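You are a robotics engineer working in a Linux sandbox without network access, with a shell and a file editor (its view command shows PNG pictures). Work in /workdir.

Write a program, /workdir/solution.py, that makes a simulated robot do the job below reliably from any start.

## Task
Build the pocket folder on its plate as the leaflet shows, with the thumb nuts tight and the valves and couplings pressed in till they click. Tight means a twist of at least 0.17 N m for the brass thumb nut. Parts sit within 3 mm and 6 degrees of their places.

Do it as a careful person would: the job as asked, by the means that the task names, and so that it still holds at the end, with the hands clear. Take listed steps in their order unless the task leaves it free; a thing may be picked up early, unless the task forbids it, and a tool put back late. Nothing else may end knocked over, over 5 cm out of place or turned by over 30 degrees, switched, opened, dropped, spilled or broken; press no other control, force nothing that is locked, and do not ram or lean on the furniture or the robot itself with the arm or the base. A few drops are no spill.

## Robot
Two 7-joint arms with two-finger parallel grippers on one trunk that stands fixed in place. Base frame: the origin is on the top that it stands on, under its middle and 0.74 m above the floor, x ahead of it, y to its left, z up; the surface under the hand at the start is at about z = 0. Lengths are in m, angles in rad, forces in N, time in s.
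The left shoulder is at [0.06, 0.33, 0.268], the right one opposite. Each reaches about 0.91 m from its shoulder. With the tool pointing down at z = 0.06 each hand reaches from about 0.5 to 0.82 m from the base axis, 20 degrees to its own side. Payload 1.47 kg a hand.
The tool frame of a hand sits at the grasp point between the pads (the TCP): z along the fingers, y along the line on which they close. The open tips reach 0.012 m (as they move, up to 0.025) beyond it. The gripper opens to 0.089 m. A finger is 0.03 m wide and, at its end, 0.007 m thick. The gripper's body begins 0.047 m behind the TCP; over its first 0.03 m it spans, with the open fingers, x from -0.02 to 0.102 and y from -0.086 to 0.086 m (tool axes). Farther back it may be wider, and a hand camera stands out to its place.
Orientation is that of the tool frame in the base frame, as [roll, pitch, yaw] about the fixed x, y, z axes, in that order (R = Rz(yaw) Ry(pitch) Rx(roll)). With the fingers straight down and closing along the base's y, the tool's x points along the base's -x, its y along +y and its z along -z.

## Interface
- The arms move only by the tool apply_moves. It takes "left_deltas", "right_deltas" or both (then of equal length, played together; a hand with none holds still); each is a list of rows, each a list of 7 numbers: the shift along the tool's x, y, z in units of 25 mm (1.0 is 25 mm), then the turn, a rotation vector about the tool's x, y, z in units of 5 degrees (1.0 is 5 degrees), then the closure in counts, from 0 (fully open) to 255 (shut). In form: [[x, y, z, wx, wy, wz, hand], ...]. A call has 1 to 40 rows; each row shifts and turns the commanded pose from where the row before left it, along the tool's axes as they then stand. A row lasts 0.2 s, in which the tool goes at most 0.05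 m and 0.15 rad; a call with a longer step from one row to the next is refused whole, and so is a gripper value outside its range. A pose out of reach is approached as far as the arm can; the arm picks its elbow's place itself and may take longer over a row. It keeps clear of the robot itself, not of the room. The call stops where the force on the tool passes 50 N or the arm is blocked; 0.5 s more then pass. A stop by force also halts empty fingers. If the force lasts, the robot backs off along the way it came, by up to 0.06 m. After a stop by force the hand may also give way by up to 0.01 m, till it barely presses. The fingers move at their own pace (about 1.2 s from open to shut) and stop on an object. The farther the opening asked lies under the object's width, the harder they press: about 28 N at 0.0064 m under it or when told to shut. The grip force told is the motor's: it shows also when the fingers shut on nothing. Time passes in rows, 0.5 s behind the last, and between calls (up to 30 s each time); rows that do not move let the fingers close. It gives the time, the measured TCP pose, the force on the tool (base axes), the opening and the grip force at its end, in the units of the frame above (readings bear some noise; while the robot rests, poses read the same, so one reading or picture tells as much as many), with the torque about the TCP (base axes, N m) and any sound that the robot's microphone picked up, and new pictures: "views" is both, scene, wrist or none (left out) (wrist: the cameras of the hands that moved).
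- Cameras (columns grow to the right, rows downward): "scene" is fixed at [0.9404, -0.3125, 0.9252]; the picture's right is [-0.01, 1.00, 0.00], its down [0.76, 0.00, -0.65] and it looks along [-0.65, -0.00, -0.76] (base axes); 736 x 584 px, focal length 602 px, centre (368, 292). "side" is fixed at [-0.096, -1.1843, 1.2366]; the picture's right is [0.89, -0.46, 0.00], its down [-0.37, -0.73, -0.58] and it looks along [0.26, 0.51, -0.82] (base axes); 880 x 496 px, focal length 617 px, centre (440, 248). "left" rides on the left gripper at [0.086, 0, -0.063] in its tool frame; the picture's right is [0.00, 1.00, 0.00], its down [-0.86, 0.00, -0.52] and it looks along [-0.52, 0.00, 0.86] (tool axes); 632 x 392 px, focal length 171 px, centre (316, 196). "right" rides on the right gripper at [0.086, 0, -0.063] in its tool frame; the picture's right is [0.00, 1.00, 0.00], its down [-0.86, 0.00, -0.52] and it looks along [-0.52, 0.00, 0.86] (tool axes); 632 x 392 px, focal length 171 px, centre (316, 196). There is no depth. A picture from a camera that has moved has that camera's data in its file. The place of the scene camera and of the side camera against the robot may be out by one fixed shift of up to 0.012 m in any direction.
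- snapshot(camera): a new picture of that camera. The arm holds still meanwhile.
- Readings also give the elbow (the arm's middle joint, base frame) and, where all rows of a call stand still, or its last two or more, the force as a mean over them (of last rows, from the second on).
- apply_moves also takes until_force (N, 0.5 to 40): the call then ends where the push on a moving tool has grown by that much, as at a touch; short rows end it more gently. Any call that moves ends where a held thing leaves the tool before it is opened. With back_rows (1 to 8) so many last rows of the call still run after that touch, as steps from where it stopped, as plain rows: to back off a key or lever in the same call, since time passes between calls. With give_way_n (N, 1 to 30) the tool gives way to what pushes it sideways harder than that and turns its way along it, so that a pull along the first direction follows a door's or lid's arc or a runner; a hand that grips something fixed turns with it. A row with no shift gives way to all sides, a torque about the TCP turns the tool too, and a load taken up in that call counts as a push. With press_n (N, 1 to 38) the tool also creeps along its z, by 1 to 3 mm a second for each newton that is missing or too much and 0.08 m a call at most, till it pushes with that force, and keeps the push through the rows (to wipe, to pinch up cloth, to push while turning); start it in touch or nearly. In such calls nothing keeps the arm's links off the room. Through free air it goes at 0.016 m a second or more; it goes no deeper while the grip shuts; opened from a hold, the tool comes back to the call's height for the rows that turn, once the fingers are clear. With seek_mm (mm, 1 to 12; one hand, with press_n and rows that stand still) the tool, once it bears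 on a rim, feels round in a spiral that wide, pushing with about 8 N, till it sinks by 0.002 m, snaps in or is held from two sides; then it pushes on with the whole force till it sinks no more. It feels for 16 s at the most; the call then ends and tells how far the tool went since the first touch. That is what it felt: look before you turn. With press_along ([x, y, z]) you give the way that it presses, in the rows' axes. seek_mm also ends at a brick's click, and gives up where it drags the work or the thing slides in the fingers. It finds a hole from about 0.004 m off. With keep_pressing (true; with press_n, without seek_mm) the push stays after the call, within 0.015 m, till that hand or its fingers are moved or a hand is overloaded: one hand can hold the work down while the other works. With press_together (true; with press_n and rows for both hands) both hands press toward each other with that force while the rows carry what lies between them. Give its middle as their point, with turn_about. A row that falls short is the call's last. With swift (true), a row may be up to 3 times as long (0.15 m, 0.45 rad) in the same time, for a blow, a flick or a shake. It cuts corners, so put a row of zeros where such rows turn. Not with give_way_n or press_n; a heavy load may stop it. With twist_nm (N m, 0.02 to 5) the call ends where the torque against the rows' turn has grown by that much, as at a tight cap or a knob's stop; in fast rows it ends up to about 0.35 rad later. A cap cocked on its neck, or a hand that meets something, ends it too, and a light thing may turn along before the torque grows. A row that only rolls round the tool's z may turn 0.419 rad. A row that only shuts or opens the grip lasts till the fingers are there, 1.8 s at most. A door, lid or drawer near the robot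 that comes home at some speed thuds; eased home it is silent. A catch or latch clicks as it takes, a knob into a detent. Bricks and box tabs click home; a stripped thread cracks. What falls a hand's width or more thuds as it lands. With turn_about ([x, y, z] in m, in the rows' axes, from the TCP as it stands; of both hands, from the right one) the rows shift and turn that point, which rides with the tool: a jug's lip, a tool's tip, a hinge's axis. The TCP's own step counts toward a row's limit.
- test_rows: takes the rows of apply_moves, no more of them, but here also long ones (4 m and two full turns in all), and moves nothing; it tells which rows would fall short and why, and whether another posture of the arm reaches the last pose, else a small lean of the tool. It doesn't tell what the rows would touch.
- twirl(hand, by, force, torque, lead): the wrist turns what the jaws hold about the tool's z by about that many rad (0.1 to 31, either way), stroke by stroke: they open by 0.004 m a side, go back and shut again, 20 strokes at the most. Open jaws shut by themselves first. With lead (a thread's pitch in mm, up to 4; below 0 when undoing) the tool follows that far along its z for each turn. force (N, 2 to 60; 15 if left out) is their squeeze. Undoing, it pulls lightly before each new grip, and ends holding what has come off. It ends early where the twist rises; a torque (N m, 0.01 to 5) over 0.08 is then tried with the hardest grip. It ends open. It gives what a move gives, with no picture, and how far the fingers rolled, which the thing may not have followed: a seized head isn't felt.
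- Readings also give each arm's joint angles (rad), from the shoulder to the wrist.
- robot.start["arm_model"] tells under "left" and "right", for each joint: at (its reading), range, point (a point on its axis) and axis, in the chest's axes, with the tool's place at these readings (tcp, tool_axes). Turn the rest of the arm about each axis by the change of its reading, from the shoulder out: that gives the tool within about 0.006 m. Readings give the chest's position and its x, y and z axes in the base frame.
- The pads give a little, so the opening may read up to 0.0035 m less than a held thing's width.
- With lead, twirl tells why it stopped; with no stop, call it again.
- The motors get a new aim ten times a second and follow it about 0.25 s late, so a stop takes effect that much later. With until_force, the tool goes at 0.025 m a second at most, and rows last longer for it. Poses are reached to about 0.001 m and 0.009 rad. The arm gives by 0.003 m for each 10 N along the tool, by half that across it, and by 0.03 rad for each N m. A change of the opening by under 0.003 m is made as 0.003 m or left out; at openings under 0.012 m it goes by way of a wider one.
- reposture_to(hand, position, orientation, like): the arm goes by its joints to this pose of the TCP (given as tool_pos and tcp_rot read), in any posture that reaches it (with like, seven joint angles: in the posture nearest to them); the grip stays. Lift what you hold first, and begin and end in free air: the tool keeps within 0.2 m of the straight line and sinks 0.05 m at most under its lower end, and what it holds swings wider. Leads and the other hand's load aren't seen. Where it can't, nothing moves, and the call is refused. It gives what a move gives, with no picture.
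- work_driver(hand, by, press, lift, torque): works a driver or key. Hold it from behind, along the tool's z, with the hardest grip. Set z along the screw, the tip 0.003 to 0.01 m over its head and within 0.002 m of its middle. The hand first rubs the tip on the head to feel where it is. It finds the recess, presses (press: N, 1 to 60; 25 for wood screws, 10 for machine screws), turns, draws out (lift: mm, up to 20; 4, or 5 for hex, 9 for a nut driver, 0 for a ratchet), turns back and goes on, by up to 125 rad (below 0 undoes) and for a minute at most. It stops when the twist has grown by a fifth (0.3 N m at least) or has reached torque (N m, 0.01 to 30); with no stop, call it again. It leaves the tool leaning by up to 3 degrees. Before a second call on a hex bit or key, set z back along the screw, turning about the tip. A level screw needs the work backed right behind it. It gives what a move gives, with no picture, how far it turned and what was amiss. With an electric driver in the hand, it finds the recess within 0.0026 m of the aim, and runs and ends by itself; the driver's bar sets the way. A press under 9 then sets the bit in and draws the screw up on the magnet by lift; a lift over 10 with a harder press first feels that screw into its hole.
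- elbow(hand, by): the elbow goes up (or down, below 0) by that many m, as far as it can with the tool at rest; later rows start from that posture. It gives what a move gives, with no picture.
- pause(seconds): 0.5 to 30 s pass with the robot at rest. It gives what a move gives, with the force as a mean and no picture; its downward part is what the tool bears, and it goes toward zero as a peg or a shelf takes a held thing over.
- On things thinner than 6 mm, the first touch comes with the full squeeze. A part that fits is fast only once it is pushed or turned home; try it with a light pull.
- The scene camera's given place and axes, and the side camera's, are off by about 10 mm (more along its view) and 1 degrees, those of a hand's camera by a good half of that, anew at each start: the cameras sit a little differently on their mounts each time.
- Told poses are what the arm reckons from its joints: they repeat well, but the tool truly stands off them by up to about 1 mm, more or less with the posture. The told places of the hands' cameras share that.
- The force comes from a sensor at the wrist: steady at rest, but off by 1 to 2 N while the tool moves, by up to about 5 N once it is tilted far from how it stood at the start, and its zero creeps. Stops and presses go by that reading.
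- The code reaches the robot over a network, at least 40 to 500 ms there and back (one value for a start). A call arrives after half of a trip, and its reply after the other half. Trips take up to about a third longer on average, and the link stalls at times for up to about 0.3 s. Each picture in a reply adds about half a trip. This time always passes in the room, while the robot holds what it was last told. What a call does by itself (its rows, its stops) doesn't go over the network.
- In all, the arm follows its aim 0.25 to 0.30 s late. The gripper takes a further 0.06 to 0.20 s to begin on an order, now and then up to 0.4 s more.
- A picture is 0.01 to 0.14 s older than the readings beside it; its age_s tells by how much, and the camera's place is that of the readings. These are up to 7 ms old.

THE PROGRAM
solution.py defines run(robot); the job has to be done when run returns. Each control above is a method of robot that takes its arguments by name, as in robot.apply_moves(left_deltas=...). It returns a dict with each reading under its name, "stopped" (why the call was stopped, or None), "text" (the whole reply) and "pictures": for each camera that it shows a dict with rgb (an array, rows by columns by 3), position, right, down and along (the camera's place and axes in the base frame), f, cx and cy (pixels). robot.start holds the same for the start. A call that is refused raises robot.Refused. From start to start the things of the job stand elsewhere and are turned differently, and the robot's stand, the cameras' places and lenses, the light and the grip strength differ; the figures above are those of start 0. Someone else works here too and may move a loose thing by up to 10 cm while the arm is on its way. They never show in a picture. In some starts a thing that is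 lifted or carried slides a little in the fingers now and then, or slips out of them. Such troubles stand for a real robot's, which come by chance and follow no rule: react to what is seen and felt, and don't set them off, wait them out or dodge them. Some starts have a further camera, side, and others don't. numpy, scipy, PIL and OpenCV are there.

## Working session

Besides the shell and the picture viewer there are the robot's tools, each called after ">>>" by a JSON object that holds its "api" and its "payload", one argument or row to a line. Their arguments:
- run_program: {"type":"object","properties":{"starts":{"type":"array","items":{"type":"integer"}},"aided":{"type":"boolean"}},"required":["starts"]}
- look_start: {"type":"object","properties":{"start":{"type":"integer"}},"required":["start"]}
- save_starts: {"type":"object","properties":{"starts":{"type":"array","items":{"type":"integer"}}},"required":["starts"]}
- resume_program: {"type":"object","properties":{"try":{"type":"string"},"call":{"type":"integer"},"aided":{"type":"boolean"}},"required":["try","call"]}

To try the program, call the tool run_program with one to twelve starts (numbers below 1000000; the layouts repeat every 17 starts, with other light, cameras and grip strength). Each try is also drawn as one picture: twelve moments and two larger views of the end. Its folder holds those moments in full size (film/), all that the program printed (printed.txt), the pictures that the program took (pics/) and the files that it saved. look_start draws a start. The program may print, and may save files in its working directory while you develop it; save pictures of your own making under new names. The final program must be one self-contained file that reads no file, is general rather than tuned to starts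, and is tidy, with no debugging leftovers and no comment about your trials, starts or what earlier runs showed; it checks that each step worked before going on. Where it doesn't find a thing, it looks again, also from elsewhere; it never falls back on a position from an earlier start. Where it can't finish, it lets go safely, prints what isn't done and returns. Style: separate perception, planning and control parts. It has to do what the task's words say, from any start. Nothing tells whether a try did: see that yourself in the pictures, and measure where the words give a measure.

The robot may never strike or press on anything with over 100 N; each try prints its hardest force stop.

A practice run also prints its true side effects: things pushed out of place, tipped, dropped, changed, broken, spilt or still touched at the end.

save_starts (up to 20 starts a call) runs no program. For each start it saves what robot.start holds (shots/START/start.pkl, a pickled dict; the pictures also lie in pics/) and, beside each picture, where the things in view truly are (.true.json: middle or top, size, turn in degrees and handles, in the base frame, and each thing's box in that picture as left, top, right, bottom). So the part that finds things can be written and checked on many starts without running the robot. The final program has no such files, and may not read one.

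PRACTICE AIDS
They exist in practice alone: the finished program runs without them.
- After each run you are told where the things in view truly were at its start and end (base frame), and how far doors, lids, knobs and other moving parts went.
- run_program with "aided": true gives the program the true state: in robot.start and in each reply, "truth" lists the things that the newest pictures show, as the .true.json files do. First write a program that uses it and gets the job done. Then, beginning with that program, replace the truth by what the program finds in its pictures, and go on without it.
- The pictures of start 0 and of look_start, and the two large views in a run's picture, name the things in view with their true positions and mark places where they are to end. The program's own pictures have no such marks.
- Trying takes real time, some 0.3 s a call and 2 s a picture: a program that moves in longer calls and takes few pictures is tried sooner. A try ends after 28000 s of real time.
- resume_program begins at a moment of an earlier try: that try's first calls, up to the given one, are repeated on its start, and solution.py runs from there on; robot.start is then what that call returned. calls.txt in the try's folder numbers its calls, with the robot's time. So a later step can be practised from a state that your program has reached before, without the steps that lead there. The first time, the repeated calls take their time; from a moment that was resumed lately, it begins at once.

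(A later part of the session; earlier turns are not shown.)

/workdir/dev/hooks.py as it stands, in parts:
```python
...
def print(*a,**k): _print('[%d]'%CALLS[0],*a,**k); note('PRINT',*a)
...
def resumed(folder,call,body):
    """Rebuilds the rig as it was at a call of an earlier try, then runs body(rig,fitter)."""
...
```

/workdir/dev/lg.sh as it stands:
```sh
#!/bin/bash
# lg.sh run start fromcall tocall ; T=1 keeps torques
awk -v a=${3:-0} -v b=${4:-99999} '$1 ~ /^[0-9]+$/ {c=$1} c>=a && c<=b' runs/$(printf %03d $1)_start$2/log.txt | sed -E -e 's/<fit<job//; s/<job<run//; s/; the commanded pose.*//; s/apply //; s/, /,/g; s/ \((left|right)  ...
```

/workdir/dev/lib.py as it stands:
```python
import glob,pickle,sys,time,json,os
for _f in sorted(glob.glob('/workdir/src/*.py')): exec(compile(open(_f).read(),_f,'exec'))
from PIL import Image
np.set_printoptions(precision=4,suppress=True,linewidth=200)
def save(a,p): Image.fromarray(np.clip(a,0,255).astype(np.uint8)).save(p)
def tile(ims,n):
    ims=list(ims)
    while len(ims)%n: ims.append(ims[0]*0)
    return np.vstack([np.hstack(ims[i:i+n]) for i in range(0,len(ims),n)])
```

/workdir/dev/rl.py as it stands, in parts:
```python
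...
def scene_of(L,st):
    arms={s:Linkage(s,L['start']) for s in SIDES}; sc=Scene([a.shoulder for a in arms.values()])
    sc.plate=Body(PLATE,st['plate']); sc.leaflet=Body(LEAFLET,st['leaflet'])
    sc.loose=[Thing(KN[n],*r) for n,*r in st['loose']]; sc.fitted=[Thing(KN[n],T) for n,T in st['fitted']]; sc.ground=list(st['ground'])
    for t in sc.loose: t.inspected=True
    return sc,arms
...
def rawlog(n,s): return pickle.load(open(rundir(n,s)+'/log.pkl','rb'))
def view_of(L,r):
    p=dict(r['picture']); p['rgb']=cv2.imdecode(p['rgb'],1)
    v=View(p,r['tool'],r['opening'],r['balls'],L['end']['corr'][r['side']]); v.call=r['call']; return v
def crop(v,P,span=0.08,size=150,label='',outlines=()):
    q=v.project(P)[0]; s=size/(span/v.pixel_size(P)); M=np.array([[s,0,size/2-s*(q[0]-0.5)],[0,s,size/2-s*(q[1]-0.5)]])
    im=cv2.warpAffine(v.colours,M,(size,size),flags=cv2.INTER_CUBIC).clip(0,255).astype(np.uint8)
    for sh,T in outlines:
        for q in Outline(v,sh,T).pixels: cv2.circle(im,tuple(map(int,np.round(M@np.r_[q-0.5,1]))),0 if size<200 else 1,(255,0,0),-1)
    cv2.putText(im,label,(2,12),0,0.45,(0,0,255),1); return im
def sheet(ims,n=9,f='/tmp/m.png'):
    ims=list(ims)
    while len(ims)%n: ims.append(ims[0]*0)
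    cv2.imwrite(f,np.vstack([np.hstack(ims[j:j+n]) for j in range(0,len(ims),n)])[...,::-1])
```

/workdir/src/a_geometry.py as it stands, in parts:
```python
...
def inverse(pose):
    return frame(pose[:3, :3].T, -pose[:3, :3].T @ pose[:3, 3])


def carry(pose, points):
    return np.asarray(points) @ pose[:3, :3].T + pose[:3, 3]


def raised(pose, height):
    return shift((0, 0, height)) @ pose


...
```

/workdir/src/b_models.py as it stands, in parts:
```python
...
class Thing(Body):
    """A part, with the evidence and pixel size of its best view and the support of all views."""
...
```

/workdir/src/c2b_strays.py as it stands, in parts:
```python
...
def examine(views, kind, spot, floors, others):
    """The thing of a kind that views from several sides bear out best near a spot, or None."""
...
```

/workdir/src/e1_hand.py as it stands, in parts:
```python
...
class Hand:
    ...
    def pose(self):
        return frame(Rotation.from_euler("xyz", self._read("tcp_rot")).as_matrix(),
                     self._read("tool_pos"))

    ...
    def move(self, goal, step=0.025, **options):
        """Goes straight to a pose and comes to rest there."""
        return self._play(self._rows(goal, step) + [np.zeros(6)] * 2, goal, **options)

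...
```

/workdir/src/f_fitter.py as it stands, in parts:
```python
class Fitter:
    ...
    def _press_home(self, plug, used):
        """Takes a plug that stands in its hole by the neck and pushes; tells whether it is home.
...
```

View /tmp/m.png

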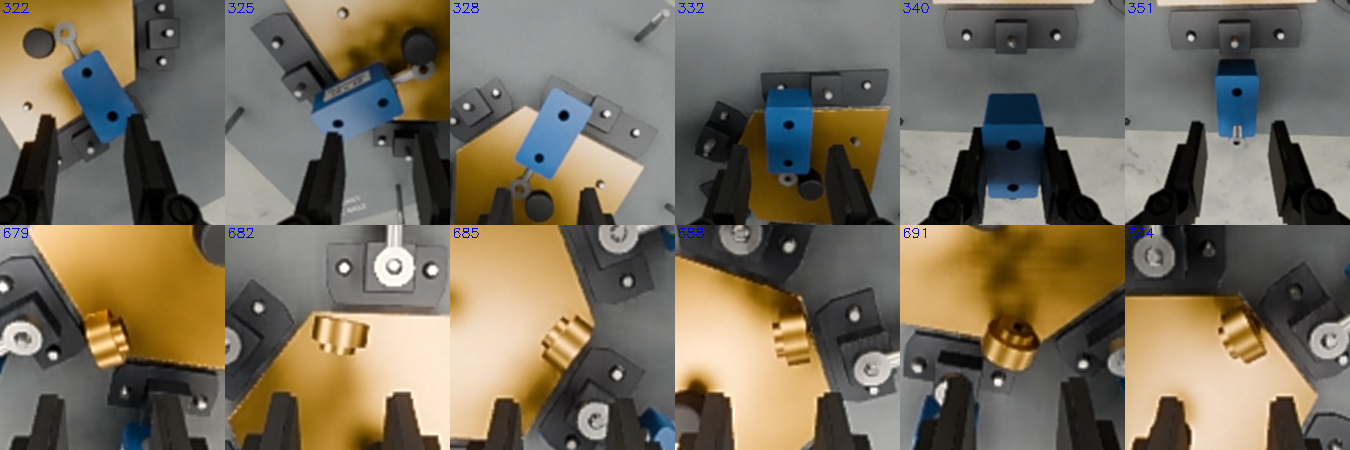

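```bash
cd /workdir; sed -n 1,208p src/e1_hand.py; W=170 dev/lg.sh 42 125 1978 1994; W=150 dev/lg.sh 42 126 1011 1017
```

```text
# =============================================================================
# Control
# =============================================================================

class Setback(Exception):
    """A step didn't work; the message tells how."""


class Barred(Setback):
    """The arm can't get to a pose."""


class Lost(Setback):
    """A part is not where it should be and may lie anyhow; the guess tells where it was left."""

    def __init__(self, message, guess=None):
        super().__init__(message)
        self.guess = guess


class Hopeless(Exception):
    """A step can't be done."""


class Hand:
    """One arm with its gripper and camera.  Both hands share the newest readings."""

    ROW_SHIFT, ROW_TURN = 0.025, 5 * DEG
    GIVE = 0.3 * MM
    SQUEEZE = 7 * MM
    TOUCH = 5

    def __init__(self, robot, side, readings):
        self.robot, self.side, self.readings = robot, side, readings
        self.arm = Linkage(side, robot.start)
        self.mount = inverse(self.pose) @ camera_pose(robot.start["pictures"][side])
        self.correction = np.eye(4)
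        self.aim, self.asked = self.pose, self.opening
        self.held, self.held_width = None, 0.0
        self.trail, self._unloaded = [], np.zeros(3)

    def _read(self, name):
        return np.array(self.readings[f"{self.side}_{name}"])

    @property
    def pose(self):
        return frame(Rotation.from_euler("xyz", self._read("tcp_rot")).as_matrix(),
                     self._read("tool_pos"))

    @property
    def joints(self):
        return self._read("joint angles") * self.arm.signs

    @property
    def opening(self):
        return float(self._read("grip_width"))

    @property
    def force(self):
        return self._read("contact_force")

    @property
    def torque(self):
        return self._read("torque")

    @property
    def load(self):
        """The force on the tool over what it read when it last stood free."""
        return self.force - self._unloaded

    @property
    def load_pose(self):
        return self.pose @ self.held.pose

    def pose_for(self, load_pose):
        return load_pose @ inverse(self.held.pose)

    def _note(self, reply, goal=None, slack=1.5 * MM):
        """Keeps the readings, and the commanded pose as far as it is known."""
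        self.readings.update(reply)
        off = np.full(6, np.inf) if goal is None else untwist(inverse(goal) @ self.pose)
        slack += 1.5 * self.GIVE * max(length(self.force) - 2, 0)
        reached = length(off[:3]) < slack and length(off[3:]) < 10 * slack
        self.aim = goal if reached and not reply["stopped"] else self.pose
        if self.held and (self.opening < self.held_width - 2.5 * MM
                          or "left the tool" in (reply["stopped"] or "")):
            name, self.held = self.held.kind.name, None
            raise Lost(f"the {name} slipped out of the fingers")
        return reply

    def _rows(self, goal, step, roll=0.1):
        away = place_of(goal) - place_of(self.aim)
        turning = untwist(inverse(self.aim) @ goal)[3:]
        count = int(np.clip(np.ceil(max(length(away) / step, length(turning) / roll)), 1, 37))
        rows, pose = [], self.aim
        for _ in range(count):
            six = np.r_[away @ pose[:3, :3], turning] / count
            rows.append(np.r_[six[:3] / self.ROW_SHIFT, six[3:] / self.ROW_TURN])
            pose = pose @ twist(six)
        return rows

    def _play(self, rows, goal, **options):
        closure = np.clip(255 * (1 - self.asked / FULL_OPENING), 0, 255)
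        rows = [np.r_[row, closure].tolist() for row in rows]
        try:
            return self._note(self.robot.apply_moves(**{f"{self.side}_deltas": rows}, **options), goal)
        except self.robot.Refused as refusal:
            raise Setback(f"a move was refused: {refusal}") from refusal

    def move(self, goal, step=0.025, **options):
        """Goes straight to a pose and comes to rest there."""
        return self._play(self._rows(goal, step) + [np.zeros(6)] * 2, goal, **options)

    def reach(self, goal, step=0.025, **options):
        """Like move, through free air: not to get there is a setback."""
        for _ in range(3):
            if self.move(goal, step, **options)["stopped"]:
                raise Setback(f"the {self.side} hand met something on its way")
            if self.aim is goal:
                self._unloaded = self.force
                return
        raise Barred(f"the {self.side} hand fell short of its goal")

    def touch(self, goal):
        """Goes slowly toward a pose till something is met; tells whether something was."""
        start, way = self.aim, unit(place_of(goal) - place_of(self.aim))
        stopped = self.move(goal, 2.5 * MM, until_force=self.TOUCH)["stopped"] or ""
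        if "row's line" in stopped:
            self.aim = shift(way * (way @ (place_of(self.pose) - place_of(start)))) @ start
        return bool(stopped)

    def set_opening(self, opening):
        if abs(opening - self.asked) > MM:
            self.asked = opening
            self._play([np.zeros(6)], self.aim)

    def shut_on(self, width):
        """Shuts the fingers as on a thing of that width, and tells where they have stopped."""
        self.set_opening(width - self.SQUEEZE)
        if self.opening > width + 2 * MM:
            self._play([np.zeros(6)] * 4, self.aim)
        return self.opening

    def squeeze(self, width):
        if not -4 * MM < self.shut_on(width) - width < 2 * MM:
            raise Setback(f"the fingers shut to {self.opening / MM:.1f} mm, not {width / MM:.1f} mm")

    def grasp(self, kind, grip, planned):
        """Takes hold of a thing with a grip that was planned for the given pose of the tool."""
        self.squeeze(grip.width)
        along_pads = untwist(inverse(self.pose) @ planned) * (1, 0, 1, 0, 1, 0)
        self.hold(kind, twist(along_pads) @ inverse(grip.tool))

    def hold(self, kind, pose):
        """Notes what is between the shut fingers, and its pose in the tool's frame."""
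        self.held, self.held_width = Thing(kind, pose), self.opening

    def let_go(self, opening):
        self.held = None
        self.set_opening(opening)

    def go_by_joints(self, joints):
        goal = self.arm.tool(joints)[0]
        reply = self.robot.reposture_to(hand=self.side, position=place_of(goal).tolist(),
                                        orientation=Rotation.from_matrix(goal[:3, :3]).as_euler("xyz").tolist(),
                                        like=(joints * self.arm.signs).tolist())
        self.trail[:0] = [joints, self.joints]
        return self._note(reply, goal, slack=8 * MM)

    def feel_round(self, radius):
        """Feels for a pin under the held thing with a light pressure, then takes that off again."""
        self._play([np.zeros(6)] * 5, None, press_n=9, press_along=(-self.pose[2, :3]).tolist(),
                   seek_mm=radius / MM)
        self.aim = raised(self.pose, -self.GIVE * max(self.load[2], 0))
        self.move(self.pose)

    def push(self, force, lowest):
        """Pushes straight down, up to a force and not below a height; tells whether it clicked.

        The arm gives way sideways under the load, so each step also steers it back.
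        """
        line, aim, clicked = self.pose, self.aim, False
        while not clicked and self.load[2] < force and self.pose[2, 3] > lowest:
            line = shift(self.GIVE / 3 * self.load * (1, 1, 0)) @ line
            back = (place_of(line) - place_of(self.pose)) * (1, 1, 0)
            upright = line[:3, :3] @ self.pose[:3, :3].T
            self.aim, aim = aim, frame(upright @ aim[:3, :3], place_of(aim) + back - 1.5 * MM * Z)
            reply = self.move(aim)
            clicked = "heard: snap" in reply["text"] or "heard: click" in reply["text"]
            if reply["stopped"]:
                return clicked
        self.aim = aim
        self.move(self.pose)
        return clicked

    def roll(self, goal, **options):
        """Turns about the fingers' direction to a pose; tells whether the call ran to its end."""
        rise = self._rows(raised(self.aim, goal[2, 3] - self.aim[2, 3]), 0.025)
        angle = untwist(inverse(self.aim) @ goal)[5]
        count = int(np.ceil(abs(angle) / 0.3 + 1e-6))
        rows = [np.r_[0, 0, 0, 0, 0, angle / count / self.ROW_TURN]] * count
        return not self._play(rise + rows + [np.zeros(6)], goal, **options)["stopped"]

    def picture(self):
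        reply = self.robot.snapshot(camera=self.side)
        return reply["pictures"][self.side]
1978 3743s l set_opening<_press_home<_plug_in [431.7 320.4 114.4] F [0.7,0.4,-0.5] w 0.032
1979 3745s l repos travel<arrive<_press_home [456.6 312.1 127.2] F [0.4,0.0,0.4] w 0.032 q [-1.84,0.408,1.925,2.512,-0.684,0.792,-1.676]
1980 3746s l repos travel<arrive<_press_home [449.2 320.8 125.4] F [0.3,-0.2,0.3] w 0.032 q [-1.819,0.379,1.859,2.463,-0.489,0.853,-1.7]
1981 3748s l reach<arrive<_press_home [449.2 320.9 125.3] F [0.1,-0.3,0.5] w 0.032
1982 3750s l reach<_press_home<_plug_in [449.5 321.1 88.1] F [0.1,-0.3,0.5] w 0.032
1983 3752s l set_opening<shut_on<_press_home [449.5 321.1 88.1] F [-0.1,-0.4,0.7] w 0.0097
1984 3754s l push<_press_home<_plug_in [450.2 320.9 87.9] F [-2.4,-0.5,6.5] w 0.0097
1985 3755s l push<_press_home<_plug_in [450.1 320.9 87.9] F [-0.5,0.0,7.9] w 0.0097
1986 3756s l push<_press_home<_plug_in [450.1 320.9 87.9] F [-1.7,0.4,13.6] w 0.0097
1987 3757s l push<_press_home<_plug_in [450.1 320.9 87.9] F [-1.3,-1.5,15.4] w 0.0097
1988 3758s l push<_press_home<_plug_in [450.1 320.9 87.9] F [-2.5,-0.9,21.3] w 0.0097
1989 3760s l push<_press_home<_plug_in [450.2 320.9 87.9] F [0.9,-0.7,21.2] w 0.0097
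1990 3761s l push<_press_home<_plug_in [450.1 320.8 87.9] F [-1.4,0.1,27.7] w 0.0097
1991 3762s l push<_press_home<_plug_in [450.2 320.8 87.8] F [2.5,-0.2,27.8] w 0.0097
1992 3764s l push<_press_home<_plug_in [450.1 320.8 87.8] F [2.9,-0.1,30.1] w 0.0097
1993 3765s l push<_press_home<_plug_in [450.1 320.9 87.5] F [1.8,-1.3,34.8] w 0.0097
1994 3766s l push<_press_home<_plug_in [446.9 321.1 80.9] F [7.1,-2.2,19.6] w 0.0101
1011 2087s r repos travel<arrive<_bring [354. 149.3 117.3] F [-0.8,-0.5,-4.0] w 0.0249 q [0.953,0.424,0.073,1.81,-0.03,0.908,2.143]
1012 2089s r reach<arrive<_bring [353.7 149.3 117.7] F [-0.8,-0.5,-4.1] w 0.0249
1013 snap right _line_up<fit view 168
 # measure_in_hand ev 0.22 (was 0.19) moved [-0. 0.1 -0.9 -0. -0.1 0. ]
1014 2091s r reach<_line_up [354.3 151.6 93.4] F [-1.5,-0.8,3.8] w 0.0239
1015 2093s r reach<_line_up [354. 149.9 89. ] F [-0.1,0.7,4.1] w 0.0217
PRINT thumb nut: the thumb nut slipped out of the fingers
1016 2094s r lift<clear_hands<fit [352.7 147.3 104.9] F [-0.5,-0.5,-4.1] w 0.0217
1017 2098s r repos travel<park<use [ 531.3 -442.4 275. ] F [-0.7,-0.4,-4.1] w 0.0217 q [-0.208,0.007,-0.01,1.902,-0.037,1.211,1.133]
```

```bash
cd /workdir; grep -n "^class Outline" -A82 src/c1_views.py
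```

```text
125:class Outline:
126-    """The edge points of a shape that a view should show, and where they fall in it."""
127-
128-    def __init__(self, view, shape, pose, others=()):
129-        self.view = view
130-        eye = carry(inverse(pose), view.eye)
131-        weights = shape.facing(eye)[0]
132-        index = np.flatnonzero(weights)
133-        index = index[~shape.hides(eye, shape.points[index])]
134-        whole = weights[index].sum()
135-        index = index[view.shows(carry(pose, shape.points[index]))]
136-        for other in others:
137-            index = index[~other.hides(view.eye, carry(pose, shape.points[index]))]
138-        self.share = weights[index].sum() / whole
139-        self.local, self.painted = shape.points[index], shape.painted[index]
140-        points = carry(pose, self.local)
141-        self.pixels = view.project(points)[0]
142-        runs = view.project(points + 0.1 * MM * shape.tangents[index] @ pose[:3, :3].T)[0] \
143-            - self.pixels
144-        self.normals = unit(runs)[:, ::-1] * (1, -1)
145-        self.weights = weights[index] * np.minimum(length(runs) * 10 * shape.spacing, 3)
146-        self.contrasts = np.zeros(len(points))
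147-
148-    def evidence(self, part=slice(None)):
149-        """How well the picture bears the edges out, from about 0 (not at all) to 1."""
150-        pixels, weights = self.pixels[part], self.weights[part]
151-        if not len(pixels):
152-            return 0.0
153-        field = self.view.sample(pixels[None], self.view.edge_field(0))[0]
154-        return (field * doubled(self.normals[part])).sum(1) @ weights / weights.sum()
155-
156-    def weakest_half(self):
157-        """The evidence for the half of the edges that is borne out least."""
158-        if len(self.pixels) < 8:
159-            return 0.0
160-        across = ((self.pixels - self.pixels.mean(0)) * self.normals).sum(1, keepdims=True) * self.normals
161-        return min(self.evidence(across @ way > 0) for way in circle(1, corners=8))
162-
163-    def snap(self, reach):
164-        """Moves each point to the edge that the picture has within reach, and weighs it anew."""
165-        if not len(self.pixels):
166-            return self
167-        fine = max(1, round(reach / 5))
168-        steps = np.arange(-reach - 2 * fine, reach + 2.01 * fine, 0.25 * fine)
169-        across = self.pixels[:, None] + steps[:, None] * self.normals[:, None]
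170-        along = self.normals[:, None, ::-1] * (0.7, -0.7) * fine
171-        profiles = sum(self.view.sample(across + k * along, method=cv2.INTER_CUBIC)
172-                       for k in (-1, 0, 1)) / (3 * self.view.white)
173-        profiles = ndimage.gaussian_filter1d(profiles, 1.5, axis=1)
174-        grey = profiles.mean(2)
175-        strength = np.where(self.painted[:, None],
176-                            grey[:, 8:-8] - (grey[:, :-16] + grey[:, 16:]) / 2,
177-                            length(profiles[:, 10:-6] - profiles[:, 6:-10]) / np.sqrt(3))
178-        before, here, after, steps = strength[:, :-2], strength[:, 1:-1], strength[:, 2:], steps[9:-9]
179-        peaks = np.where((here >= before) & (here > after), here, 0)
180-        best = np.arange(len(peaks)), (peaks * np.exp(-1.4 * (steps / reach) ** 2)).argmax(1)
181-        bend = np.minimum(before[best] - 2 * here[best] + after[best], -1e-6)
182-        offsets = steps[best[1]] + fine * np.clip((before[best] - after[best]) / bend, -1, 1) / 8
183-        self.pixels = self.pixels + offsets[:, None] * self.normals
184-        self.weights = self.weights * np.clip((peaks[best] - 0.015) / 0.08, 0, 1)
185-        self.contrasts = strength.max(1).clip(0)
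186-        return self
187-
188-    def equations(self, pose, about, spread):
189-        """The misfits in pixels, their weights, and their slopes for twists in the given frames."""
190-        points = carry(pose, self.local)
191-        pixels, depths = self.view.project(points)
192-        misfits = ((pixels - self.pixels) * self.normals).sum(1)
193-        outward = ((pixels - self.view.centre) * self.normals).sum(1)
194-        pulls = np.c_[self.view.focal * self.normals, -outward] / depths[:, None] \
195-            @ self.view.pose[:3, :3].T
196-        slopes = [np.c_[pulls @ axes[:3, :3], np.cross(points - place_of(axes), pulls) @ axes[:3, :3]]
197-                  for axes in about]
198-        return misfits, self.weights / (1 + (misfits / spread) ** 2) / EDGE_NOISE ** 2, np.hstack(slopes)
199-
200-
201-EDGE_NOISE = 0.9
202-ON_TABLE = np.array([20 * MM, 20 * MM, 0.2 * MM, 0.3 * DEG, 0.3 * DEG, 20 * DEG])
203-
204-
205-def doubled(normals):
206-    x, y = normals[..., 0], normals[..., 1]
207-    return np.stack([x * x - y * y, 2 * x * y], -1)
```

```bash
cd /workdir; for d in runs/04[012]_* runs/037_*; do echo -n "$(basename $d): "; grep -h "# push" $d/log.txt | awk '{printf "%s%s ", substr($3,1,1), $5}' | sed -E 's/F([3-9]|1[0-9])\.[0-9] /./g'; echo; done; grep -ho "heard: [a-zA-Z ,]*" runs/04[012]_*/log.txt | sort | uniq -c;  W=170 dev/lg.sh 42 125 2058 2070
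```

```text
040_start102: F-0.7 T-1.7 T-1.0 T0.1 T-1.1 ................T-4.1 F1.0 F-1.4 T-0.8 
040_start103: T-0.7 F-2.5 T-1.0 T-0.2 F-2.6 T-0.9 F-1.9 T-1.3 F-2.9 T-2.1 
040_start104: 
040_start105: F-1.9 F-2.4 T-0.7 F-0.3 F-2.4 T-0.8 F-2.3 F-2.6 T-0.8 F-1.7 F-3.2 T-0.9 F-2.6 T0.3 F0.5 F-1.3 T-0.6 
040_start106: F-1.2 F-2.5 T-1.3 T-0.7 F-3.2 T-0.6 T-0.9 F-1.7 T-0.3 F0.6 F-3.0 T0.0 
040_start107: F-1.5 F-3.0 T1.0 T-0.6 F-1.7 T-2.5 F-1.7 F-2.8 T-0.7 F-0.2 T-2.0 T-2.0 
040_start108: F0.1 F-3.7 T-0.8 F-1.2 T-1.1 T-0.4 F-1.6 F-2.4 T-1.4 T-2.2 F1.1 F-1.8 T-1.1 
040_start109: F-1.5 F-2.6 T2.4 F-1.7 T-2.1 F-1.5 T-1.3 F-2.0 T-0.1 T-1.4 F-4.6 T3.8 
041_start104: T-0.0 T-0.5 T-1.4 T-1.1 F0.6 F-3.7 T-0.4 F1.2 F-1.6 T-1.0 
041_start110: F-0.2 F-4.2 T-1.1 F-2.5 F-3.5 T-1.4 F-1.4 F-2.5 T-0.9 
041_start111: T-1.1 F0.6 F0.7 .F0.3 .F1.6 F0.1 T-1.3 T-1.6 F-2.0 T-1.6 F-2.8 T-2.3 F0.1 F-1.5 T-0.3 
041_start112: F-1.6 T-1.4 F-2.2 F-3.0 T1.7 F-0.0 F-3.4 T-0.3 T-0.6 F-2.6 T-0.5 T-1.7 
041_start113: T-0.7 F-2.3 T-2.0 F-1.6 F-2.5 T-1.4 T-0.0 F0.5 F-1.1 T0.3 T-1.1 
041_start114: F-2.4 T-2.5 T-0.7 T-1.0 F-1.8 F-2.7 T2.2 T-2.6 F0.3 F1.7 T0.1 
041_start115: F-2.4 T-2.0 T-1.0 T0.0 F-1.6 T-1.1 F-1.6 T-0.8 F1.9 T1.6 
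041_start116: F-1.6 T-0.9 T-0.7 F-1.0 T-1.3 F0.8 F-0.8 F2.4 T-0.6 T-1.3 F0.9 F2.7 T-0.5 
041_start117: T-1.2 F-4.0 T-1.0 F-2.6 T2.3 F-1.8 F-3.3 T-1.0 T-3.0 T-2.4 
041_start118: T-1.9 T-1.0 T-1.6 T-0.9 F-3.0 T2.6 F-2.7 T-0.5 
042_start119: F0.3 .F-1.8 F-3.4 T-2.0 T-0.6 T-0.9 T-1.2 F0.8 F-0.6 T-1.1 T-0.6 
042_start120: T-0.2 T-0.6 F-1.8 F-2.7 T-0.6 T-1.2 T-0.9 .F0.9 F2.3 T-0.6 
042_start121: F-1.9 T-1.8 T-1.5 T-1.0 T-0.8 T-3.7 F-2.3 T0.1 
042_start122: F-2.5 T-1.9 ..F2.7 F2.7 F2.6 F-1.7 F-2.2 T-1.6 F-1.6 F-2.6 T-1.4 F0.7 F-2.7 T-1.1 F0.4 F-1.3 T-0.7 
042_start123: F-2.2 F-2.3 F-2.4 ...F-2.6 ..............................F-0.2 F-2.3 F-3.0 T4.8 T-1.1 T0.3 F0.2 F-2.1 T-0.6 F1.0 F-2.0 T-0.7 
042_start124: T-1.2 T-0.7 F-1.6 T-1.5 T-1.6 T-4.3 F0.5 F-2.9 T-0.9 
042_start125: F-1.7 T-1.6 T-0.8 F-0.7 F-2.7 T-1.4 F-1.2 F-2.6 T0.9 F-2.8 F-1.2 F-2.9 F-0.8 
042_start126: F-1.8 F-2.2 T-1.0 T-1.2 F-1.5 F-2.7 T-1.6 .T-1.3 F0.4 F-2.8 T-0.4 F-1.0 F-1.9 T4.4 
037_start100: T-1.7 F-1.5 T-0.8 F-1.2 F-2.9 T-0.9 T-1.0 F1.8 F0.6 F-1.7 T-0.7 F-2.5 T-0.6 
037_start101: T-1.5 F-1.9 F-3.5 T0.7 T-1.3 F-0.2 F-2.6 T-1.0 F-3.6 T2.0 T-0.9 
037_start95: F0.4 F0.1 F-2.6 T-1.0 T-0.5 F-1.9 F-3.4 T-0.2 .F0.7 ..F0.3 .F-1.5 F-3.2 T-1.2 F0.7 F-0.8 T-0.4 F2.1 ...F1.3 F2.6 .....
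037_start97: F-1.6 T-1.9 T-1.5 F-1.4 F-2.9 T-2.0 F-1.9 T-0.2 F-1.9 F-2.7 T-0.6 F-1.3 F0.4 T-0.5 
037_start98: T-2.0 F0.4 F0.2 .F-0.1 F-2.8 T-0.9 F-1.4 F-3.8 T-1.1 T0.4 T-0.9 F1.3 F-0.6 T-0.6 
037_start99: T-0.6 T-1.9 T-0.9 T-0.8 F1.0 F-0.6 T-0.7 F0.8 F2.8 T-0.8 
    139 heard: snap
      4 heard: snap stopped in row 
      1 heard: thud q 
      6 heard: thud stopped 
2058 3873s l push<_press_home<_plug_in [450.3 280.8 87.6] F [-3.9,0.0,10.2] w 0.0097
2059 3874s l push<_press_home<_plug_in [450. 280.8 87.6] F [-3.2,0.7,14.7] w 0.0097
2060 3875s l push<_press_home<_plug_in [449.8 280.8 87.5] F [-3.2,1.2,16.7] w 0.0097
2061 3876s l push<_press_home<_plug_in [449.7 281. 87.4] F [-4.1,0.1,22.3] w 0.0097
2062 3878s l push<_press_home<_plug_in [449.7 281. 87.4] F [-0.5,-0.2,22.6] w 0.0097
2063 3879s l push<_press_home<_plug_in [449.7 280.8 87.3] F [0.2,0.1,26.7] w 0.0097
2064 3880s l push<_press_home<_plug_in [449.6 281. 87.3] F [2.9,0.7,26.6] w 0.0097
2065 3881s l push<_press_home<_plug_in [449.6 280.9 87.3] F [3.4,0.7,29.0] w 0.0097
2066 3882s l push<_press_home<_plug_in [446.7 280.5 82.1] F [6.1,-2.7,20.4] w 0.0101
2067 3884s l push<_press_home<_plug_in [446.5 280.7 81.1] F [-1.2,-3.6,26.3] w 0.0101
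2068 3885s l push<_press_home<_plug_in [446.7 280.5 80.9] F [-10.4,-2.3,37.8] w 0.0101
2069 3886s l push<_press_home<_plug_in [447.6 280.6 80.9] F [0.4,-0.2,0.8] w 0.0101 stopped in row 2: the force on the tool passed its limit at 50 N (the readings are fro
 # push False height -0.8
2070 3887s l set_opening<_press_home<_plug_in [447.5 280.5 80.5] F [0.3,0.0,0.8] w 0.032
```

```bash
cd /workdir; awk '$1>=1940 && $1<=2085' runs/042_start125/log.txt | grep -c heard; grep -h "heard: snap" runs/04[012]_*/log.txt runs/037*/log.txt | awk '{print $5}' | sort | uniq -c; cat > solution.py <<'E'
exec(open('/workdir/dev/hooks.py').read())
def body(rig,f):
    h=rig.hands['left']; rig.active='left'; h.held=None; h.asked=0.032
    h.move(raised(h.pose,0.04)); m=[t for t in rig.scene.fitted if t.kind is MANIFOLD][0]
    plug=Thing(RED_COUPLING,m.pose@RED_SEAT); rig.scene.fitted.append(plug); used=[h.pose[:3,1]]
    f.FULL_PUSH=30
    for i in range(2): print(f._press_home(plug,used))
run=resumed('042_start125',1998,body)
E
```

```text
0
    103 push<_plug_in<_install
     75 push<_press_home<_plug_in
```

>>> {"api": "resume_program", "payload": {
  "try": "042_start125",
  "call": 1998
}}

```text
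start 125: the program ran to its end; ended at 3770 s after 8 calls; force stops 0; side effects: none; picture: runs/043_start125/film.png
truly, at the start (base frame, m): pocket template middle [0.359, 0.603, 0.013], turned 155.0 degrees; long folding bar middle [0.096, 0.576, 0.014], turned -76.0 degrees; air cylinder middle [0.308, 0.025, 0.015], turned -128.0 degrees; short folding bar middle [0.206, 0.592, 0.014], turned 160.0 degrees; air cylinder middle [0.041, -0.157, 0.015], turned 66.0 degrees; short folding bar middle [0.124, 0.781, 0.014], turned 0.0 degrees; air cylinder middle [0.29, -0.204, 0.015], turned -69.0 degrees; long folding bar middle [0.18, 0.686, 0.014], turned 157.0 degrees; air cylinder middle [0.544, -0.181, 0.015], turned -122.0 degrees; air manifold middle [0.315, 0.819, 0.011], turned -147.0 degrees; brass thumb nut middle [0.24, -0.105, 0.007], turned 140.0 degrees; throttle valve middle [0.52, 0.274, 0.007], turned -171.0 degrees; brass thumb nut middle [0.124, 0.015, 0.007], turned -6.0 degrees; throttle valve middle [0.57, -0.017, 0.007], turned 153.0 degrees; brass thumb nut middle [0.346, -0.083, 0.007], turned -76.0 degrees; throttle valve middle [0.511, 0.035, 0.007], turned -27.0 degrees
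truly, at the end (base frame, m): pocket template middle [0.344, 0.3, 0.027], turned -90.0 degrees; long folding bar middle [0.358, 0.22, 0.028], turned 177.0 degrees; air cylinder middle [0.355, 0.42, 0.029], turned 3.0 degrees; short folding bar middle [0.273, 0.263, 0.028], turned 117.0 degrees; air cylinder middle [0.4, 0.587, 0.015], turned 170.0 degrees; short folding bar middle [0.274, 0.338, 0.028], turned 63.0 degrees; air cylinder middle [0.239, 0.355, 0.029], turned 64.0 degrees; long folding bar middle [0.358, 0.381, 0.028], turned 4.0 degrees; air cylinder middle [0.24, 0.246, 0.029], turned 117.0 degrees; air manifold middle [0.3, 0.341, 0.043], turned -87.0 degrees; brass thumb nut middle [0.354, 0.45, 0.051], turned -136.0 degrees; throttle valve middle [0.325, 0.588, 0.007], turned -15.0 degrees; brass thumb nut middle [0.212, 0.231, 0.051], turned -81.0 degrees; throttle valve middle [0.233, 0.231, 0.051], turned 25.0 degrees; brass thumb nut middle [0.315, 0.284, 0.029], turned -59.0 degrees; throttle valve middle [0.262, 0.344, 0.047], turned 54.0 degrees
[2006] back (most recent call last):
  File "<string>", line 63, in run
  File "<string>", line 97, in job
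  File "solution.py", line 7, in body
    for i in range(2): print(f._press_home(plug,used))
                             ~~~~~~~~~~~~~^^^^^^^^^^^
  File "/workdir/src/f_fitter.py", line 255, in _press_home
    raise Lost("it doesn't stand in its hole")
<run_path>.Lost: it doesn't stand in its hole

[2006] fitted 19, clock 3770 cpu 2 real 2554 views 0
```

```bash
cd /workdir; sed -n '1995,2012p' runs/042_start125/calls.txt | cut -c1-150; W=170 dev/lg.sh 43 125 1998 2060 | head -40
```

```text
1995 3767.2 s apply_moves
1996 3768.5 s apply_moves
1997 3769.5 s apply_moves
1998 3771.3 s apply_moves
1999 3772.8 s apply_moves
2000 3778.8 s apply_moves
2001 3782.5 s reposture_to
2002 3783.9 s apply_moves
2003 3784.1 s snapshot
2004 3785.9 s apply_moves
2005 3788.8 s apply_moves
2006 3790.7 s apply_moves
2007 3792.2 s apply_moves
2008 3793.6 s apply_moves
2009 3795.2 s reposture_to
2010 3797.0 s reposture_to
2011 3798.4 s apply_moves
2012 3798.5 s snapshot
1999 3758s l [443.1 322.3 106.8] F [0.2,0.0,0.4] w 0.032
2000 3760s l repos travel<arrive<_press_home [512.1 258. 161.9] F [0.4,-0.2,-0.1] w 0.032 q [-1.492,0.161,1.616,2.274,-0.012,0.798,-1.019]
2001 3761s l repos travel<arrive<_press_home [448.5 320.5 126.1] F [0.4,-0.4,0.7] w 0.032 q [-1.21,-0.33,1.222,2.471,0.429,0.831,-0.826]
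2002 3763s l reach<arrive<_press_home [448.8 320.2 126. ] F [0.3,-0.2,0.7] w 0.032
2003 3765s l reach<_press_home [448.4 320. 87.6] F [0.4,-0.2,0.5] w 0.032
2004 3767s l set_opening<shut_on<_press_home [448.4 320. 87.6] F [0.5,-0.1,0.3] w 0.0014
2005 3768s l set_opening<_press_home [448.3 320. 87.6] F [0.5,-0.3,0.3] w 0.0317
2006 3770s l _press_home [449.1 320.2 125.8] F [0.2,-0.1,0.3] w 0.0317
PRINT back (most recent call last):
 File "<string>",line 63,in run
 File "<string>",line 97,in job
 File "solution.py",line 7,in body
 for i in range(2): print(f._press_home(plug,used))
 ~~~~~~~~~~~~~^^^^^^^^^^^
 File "/workdir/src/f_fitter.py",line 255,in _press_home
 raise Lost("it doesn't stand in its hole")
<run_path>.Lost: it doesn't stand in its hole

PRINT fitted 19,clock 3770 cpu 2 real 2554 views 0
```

```bash
cd /workdir; export OMP_NUM_THREADS=1; cat > dev/t64.py <<'E'
exec(open('/workdir/dev/rl.py').read())
L=rawlog(42,122); R=[r for r in L['views'] if 1428<r['call']<=1448]; r=R[-1]
sc,arms=scene_of(L,r['state']); V=[view_of(L,r) for r in R]
t=examine(V[-3:],VALVE,np.array([.554,.17,.007]),sc.floors,sc.fixtures)
print(np.round(inverse(sc.leaflet.pose)@t.pose,3), carry(inverse(sc.leaflet.pose),t.middle))
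sheet([crop(v,t.middle,0.12,225,outlines=[(LEAFLET,sc.leaflet.pose)]) for v in V[:6]],6)
E
python dev/t64.py; sed -n 1,215p src/d3_transfers.py
```

```text
[[ 0.027  0.995 -0.096 -0.001]
 [-0.    -0.096 -0.995  0.003]
 [-1.     0.027 -0.002  0.005]
 [ 0.     0.     0.     1.   ]] [-0.0015 -0.0031  0.0051]


SIDES = {"left": 1, "right": -1}
OTHER = {"left": "right", "right": "left"}
ALL_YAWS = np.arange(0, 360, 30) * DEG
TILTS = np.array([0, 15, -15, 30, -30, 45, -38, 58]) * DEG
PARTS_HEIGHT, STRAY_HEIGHT, TRAVEL_HEIGHT, LEAFLET_HEIGHT = 0.035, 0.053, 0.085, 0.29
HOVER, RELEASE, DROP = 0.045, 7 * MM, 4 * MM
MOST_LEAN, MOST_ROLL = 65 * DEG, 27 * DEG
NUT_WIDTH, NUT_GRIP = 23.5 * MM, 4 * MM

# A grip gives the tool's pose in the thing's frame.  An approach leads to the tool's pose at
# a thing or a seat, from a hover that lies one step back.  A station adds the hand, its posture
# over the hover at the height at which it travels, and its posture at the approach's end.
Grip = namedtuple("Grip", "cost tool width")
Approach = namedtuple("Approach", "cost pose back opening")
Station = namedtuple("Station", "cost approach side joints low")
Transfer = namedtuple("Transfer", "cost thing grip station goals")
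Shove = namedtuple("Shove", "cost thing station way")


def by_cost(options):
    return sorted(options, key=lambda option: option[0])


def distance_between(a, b):
    """How far two poses lie apart; a turn counts as the way that it takes 50 mm from its axis."""
    six = untwist(inverse(a) @ b)
    return length(six[:3]) + 0.05 * length(six[3:])


def pad_point(tilt, sunk, tip):
    """The middle of the level line across a pad that runs so far above its lowest corner."""
    rise = abs(np.sin(tilt))
    along = min(sunk / max(rise, 1e-9), 2 * PAD_HALF)
    back = (sunk + max(sunk - 2 * PAD_HALF * rise, 0)) / np.cos(tilt) / 2
    return np.array([np.sign(tilt) * (along / 2 - PAD_HALF), 0, tip - back])


def level_axes(across, down):
    """The tool's axes when it closes along a direction and points down as well as it can."""
    ahead = unit(np.cross(across, down))
    return frame(np.column_stack([ahead, across, np.cross(ahead, across)]))


def cuts(shape, opening, tools):
    """Whether the gripper would cut a shape at one of these poses in the shape's frame."""
    return gripper(opening).boxes.at(tools).distances(np.vstack([shape.points, shape.corners])).min() == 0


@functools.lru_cache(maxsize=None)
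def usual_grips(kind):
    """The ways to take a thing that lies as usual."""
    grips = []
    for site, sign, tilt in itertools.product(kind.sites, (1, -1), TILTS):
        point, width = np.multiply(site.point, MM), site.width * MM
        level = shift(point) @ level_axes(sign * np.array(site.axis), kind.down)
        sunk = min(site.depth * MM + PAD_HALF * abs(np.sin(tilt)), site.deepest * MM,
                   carry(kind.resting(kind.down), point)[2] - 1.5 * MM)
        for share in (0, 0.5, -0.5, 1, -1) if site.reach > 5 else (0,):
            tool = level @ shift(share * site.reach * MM * X) @ turn(Y, tilt) \
                @ shift(-pad_point(tilt, sunk, tip_reach(width)))
            if not cuts(kind.shape, width + 2 * MM, tool):
                grips.append(Grip(site.cost + 2 * abs(tilt) + 0.6 * abs(share), tool, width))
    return grips


def holds(patch, centre, tip):
    """Places for the TCP at which the pads cover part of a patch, and how poorly they hold there.

    All points are in the tool's axes.  A wide contact near the thing's centre holds best.
    """
    (x0, _, z0), (x1, _, z1) = patch.min(0), patch.max(0)
    places = np.array([(x, patch[0, 1], z - tip) for x in np.arange(x0 - 12 * MM, x1 + 12 * MM, 2 * MM)
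                       for z in np.arange(z0 + 3 * MM, min(z1 + 10 * MM, z0 + 45 * MM), 1.5 * MM)])
    x, _, z = np.moveaxis(patch - places[:, None], 2, 0)
    covered = (np.abs(x) < PAD_HALF - 2 * MM) & (z < tip - 2 * MM) & (z > tip - 0.025)
    places, covered = places[covered.sum(1) > 1], covered[covered.sum(1) > 1]
    shares = covered / covered.sum(1, keepdims=True)
    middles = shares @ patch
    spreads = np.sqrt((shares * length(patch - middles[:, None]) ** 2).sum(1))
    return places, (6 * MM + 0.3 * length(middles - centre)) / (spreads + MM)


def free_grips(thing, floor, down):
    """The ways to take a thing however it lies on a floor, so as to set it on the table with a direction down."""
    lying, rests = raised(thing.pose, -floor), [raised(rest, DROP) for rest in thing.kind.rests(down)]
    for handle, sign, tilt in itertools.product(thing.kind.handles, (1, -1), np.arange(-6, 9) * 7.5 * DEG):
        axes = level_axes(sign * np.array(handle.axis), thing.down) @ turn(Y, tilt)
        fitting = [rest for rest in rests if is_workable(rest @ axes)]
        if abs(thing.down @ handle.axis) > (0.2 if thing.kind.is_round else 0.72) or not fitting:
            continue
        width = handle.width * MM
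        patch = np.unique(list(itertools.product(*np.linspace(handle.low, handle.high, 13).T)), axis=0) * MM
        places, costs = holds(carry(inverse(axes), patch), carry(inverse(axes), thing.kind.centre),
                              tip_reach(width))

        def is_clear(pose):
            lowest = gripper(width).boxes.at(pose @ axes).floors().min()
            return lowest + places @ (pose @ axes)[2, :3] > 1.5 * MM

        costs[~(is_clear(lying) & np.any([is_clear(rest) for rest in fitting], 0))] = np.inf
        for _ in range(8):
            if costs.min(initial=np.inf) < 6:
                best = costs.argmin()
                tool = axes @ shift(places[best])
                blocked = cuts(thing.shape, width + 2 * MM, tool)
                if not blocked:
                    yield Grip(costs[best] + abs(tilt), tool, width)
                costs[length(places - places[best]) < (3 if blocked else 7) * MM] = np.inf


def is_workable(tool):
    """Whether the tool points down enough, with its fingers side by side."""
    return -tool[2, 2] > np.cos(MOST_LEAN) and abs(tool[2, 1]) < np.sin(MOST_ROLL)


def leanings(thing):
    """Directions part of the way from a thing's usual underside to its present one.

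    A thing that is let go with one of them down drops the rest of the way.
    """
    axis = unit(untwist(turn_onto(thing.kind.down, thing.down))[3:])
    return [carry(turn(axis, angle * DEG), thing.kind.down) for angle in (25, 45, 60)]


def way_stations(thing):
    """The directions that may be down next as a thing is turned to lie as usual, the best first.

    With each goes whether it is only worth taking if the last step can follow from there.
    """
    leaning = [(down, False) for down in leanings(thing)]
    stations = [(thing.kind.down, False)]
    if thing.lean > 60 * DEG:
        stations += leaning[:1] + [(end, True) for end in thing.kind.ends]
    if thing.lean > 100 * DEG:
        stations += leaning[1:]
    return stations + [(thing.down, False)] * int(thing.lean > 30 * DEG)


def elbow_room(pose, back, opening, obstacles):
    """What is left of the gripper's margins, 4 mm at most, on its way from a hover to a pose."""
    boxes = gripper(opening).boxes
    margins = np.where(np.arange(len(boxes.poses)) < FINGER_BOXES, 0.7 * MM, 4 * MM)
    if (boxes.at(pose).floors() < margins).any():
        return -np.inf
    room = 4 * MM
    for shares in ([0], [0.15, 0.35, 0.65, 1]):
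        if room > -MM:
            gaps = boxes.at([shift(share * back) @ pose for share in shares]).gaps(obstacles, 8 * MM)
            room = min(room, (gaps.reshape(len(shares), -1) - margins).min())
    return room


def tightness(room):
    return 0.25 * (4 - room / MM)


def approach_to_take(thing, grip, obstacles):
    """The way in for the open fingers, along them or from straight above, or None."""
    pose = thing.pose @ grip.tool
    backs = [-0.06 * pose[:3, 2]] * bool(pose[2, 2] > -0.98) + [HOVER * Z]
    for spare, back in itertools.product((12 * MM, 7 * MM, 5 * MM), backs):
        room = min(elbow_room(pose, back, grip.width + spare, obstacles), spare / 2 - 2 * MM)
        steps = np.array([shift(share * back) for share in (0.15, 0.3, 0.6, 1)])
        if room > 0 and not cuts(thing.shape, grip.width + spare, inverse(thing.pose) @ steps @ pose):
            apart = obstacles.gaps(thing.boxes, MM) > (-np.inf if back[:2].any() else 0)
            if thing.boxes.at(steps).gaps(obstacles[apart], MM).min() > 0:
                return Approach(tightness(room), pose, back, grip.width + spare)
    return None


def approaches_to_push(thing, way, floor, obstacles):
    """The ways down behind a thing from which the shut fingertips can push it along."""
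    ahead, tips = unit(way), (floor + 2 * MM, carry(thing.pose, thing.kind.centre)[2] - MM)
    for turning, aside, tip in itertools.product((90, -90, 0, 180), (0, 6 * MM, -6 * MM), tips):
        place = carry(thing.pose, thing.kind.centre) * (1, 1, 0) + aside * np.cross(Z, ahead)
        pose = raised(shift(place), tip + tip_reach(0)) @ pointing(heading(way) + turning * DEG)
        while cuts(thing.shape, 0, inverse(thing.pose) @ pose):
            pose = shift(-2 * MM * ahead) @ pose
        pose = shift(-2 * MM * ahead) @ pose
        room = min(elbow_room(shift(share * way) @ pose, HOVER * Z, 0, obstacles) for share in (0, 0.5, 1))
        if room > 0:
            yield Approach(tightness(room) + 100 * (abs(aside) + tip - tips[0]) + (turning % 180 == 0),
                           pose, HOVER * Z, 0.0)


def approaches_to_leave(kind, grip, goals, obstacles, least=0.0):
    """The ways down to those of the goals at which the fingers can open."""
    found = []
    for pose in filter(is_workable, np.array(goals) @ grip.tool):
        back = max(HOVER, kind.entry + 0.012) * Z
        room = elbow_room(pose, back, grip.width + RELEASE, obstacles)
        if room > least:
            found.append(Approach(np.pi - lean_of(pose) + tightness(room), pose, back, grip.width + RELEASE))
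    return by_cost(found)[:26]


def spins(kind, seat):
    """The poses that do for a seat."""
    count = 24 if kind in PLUGS else 12 if kind.is_round else 1
    return [seat @ turn(Z, 2 * np.pi * k / count) for k in range(count)]


class Planner:
    """Chooses hands, grips and postures.  The hand that doesn't work is taken to be parked."""

    AWKWARD = 8.5

    def __init__(self, scene, arms, parked):
        self.scene, self.arms, self.parked = scene, arms, parked
        self.failures, self.dead_ends, self.floor = [], [], LEAFLET_HEIGHT
        self._stations, self._daring = {}, 0.0

    def choose_parking(self):
```

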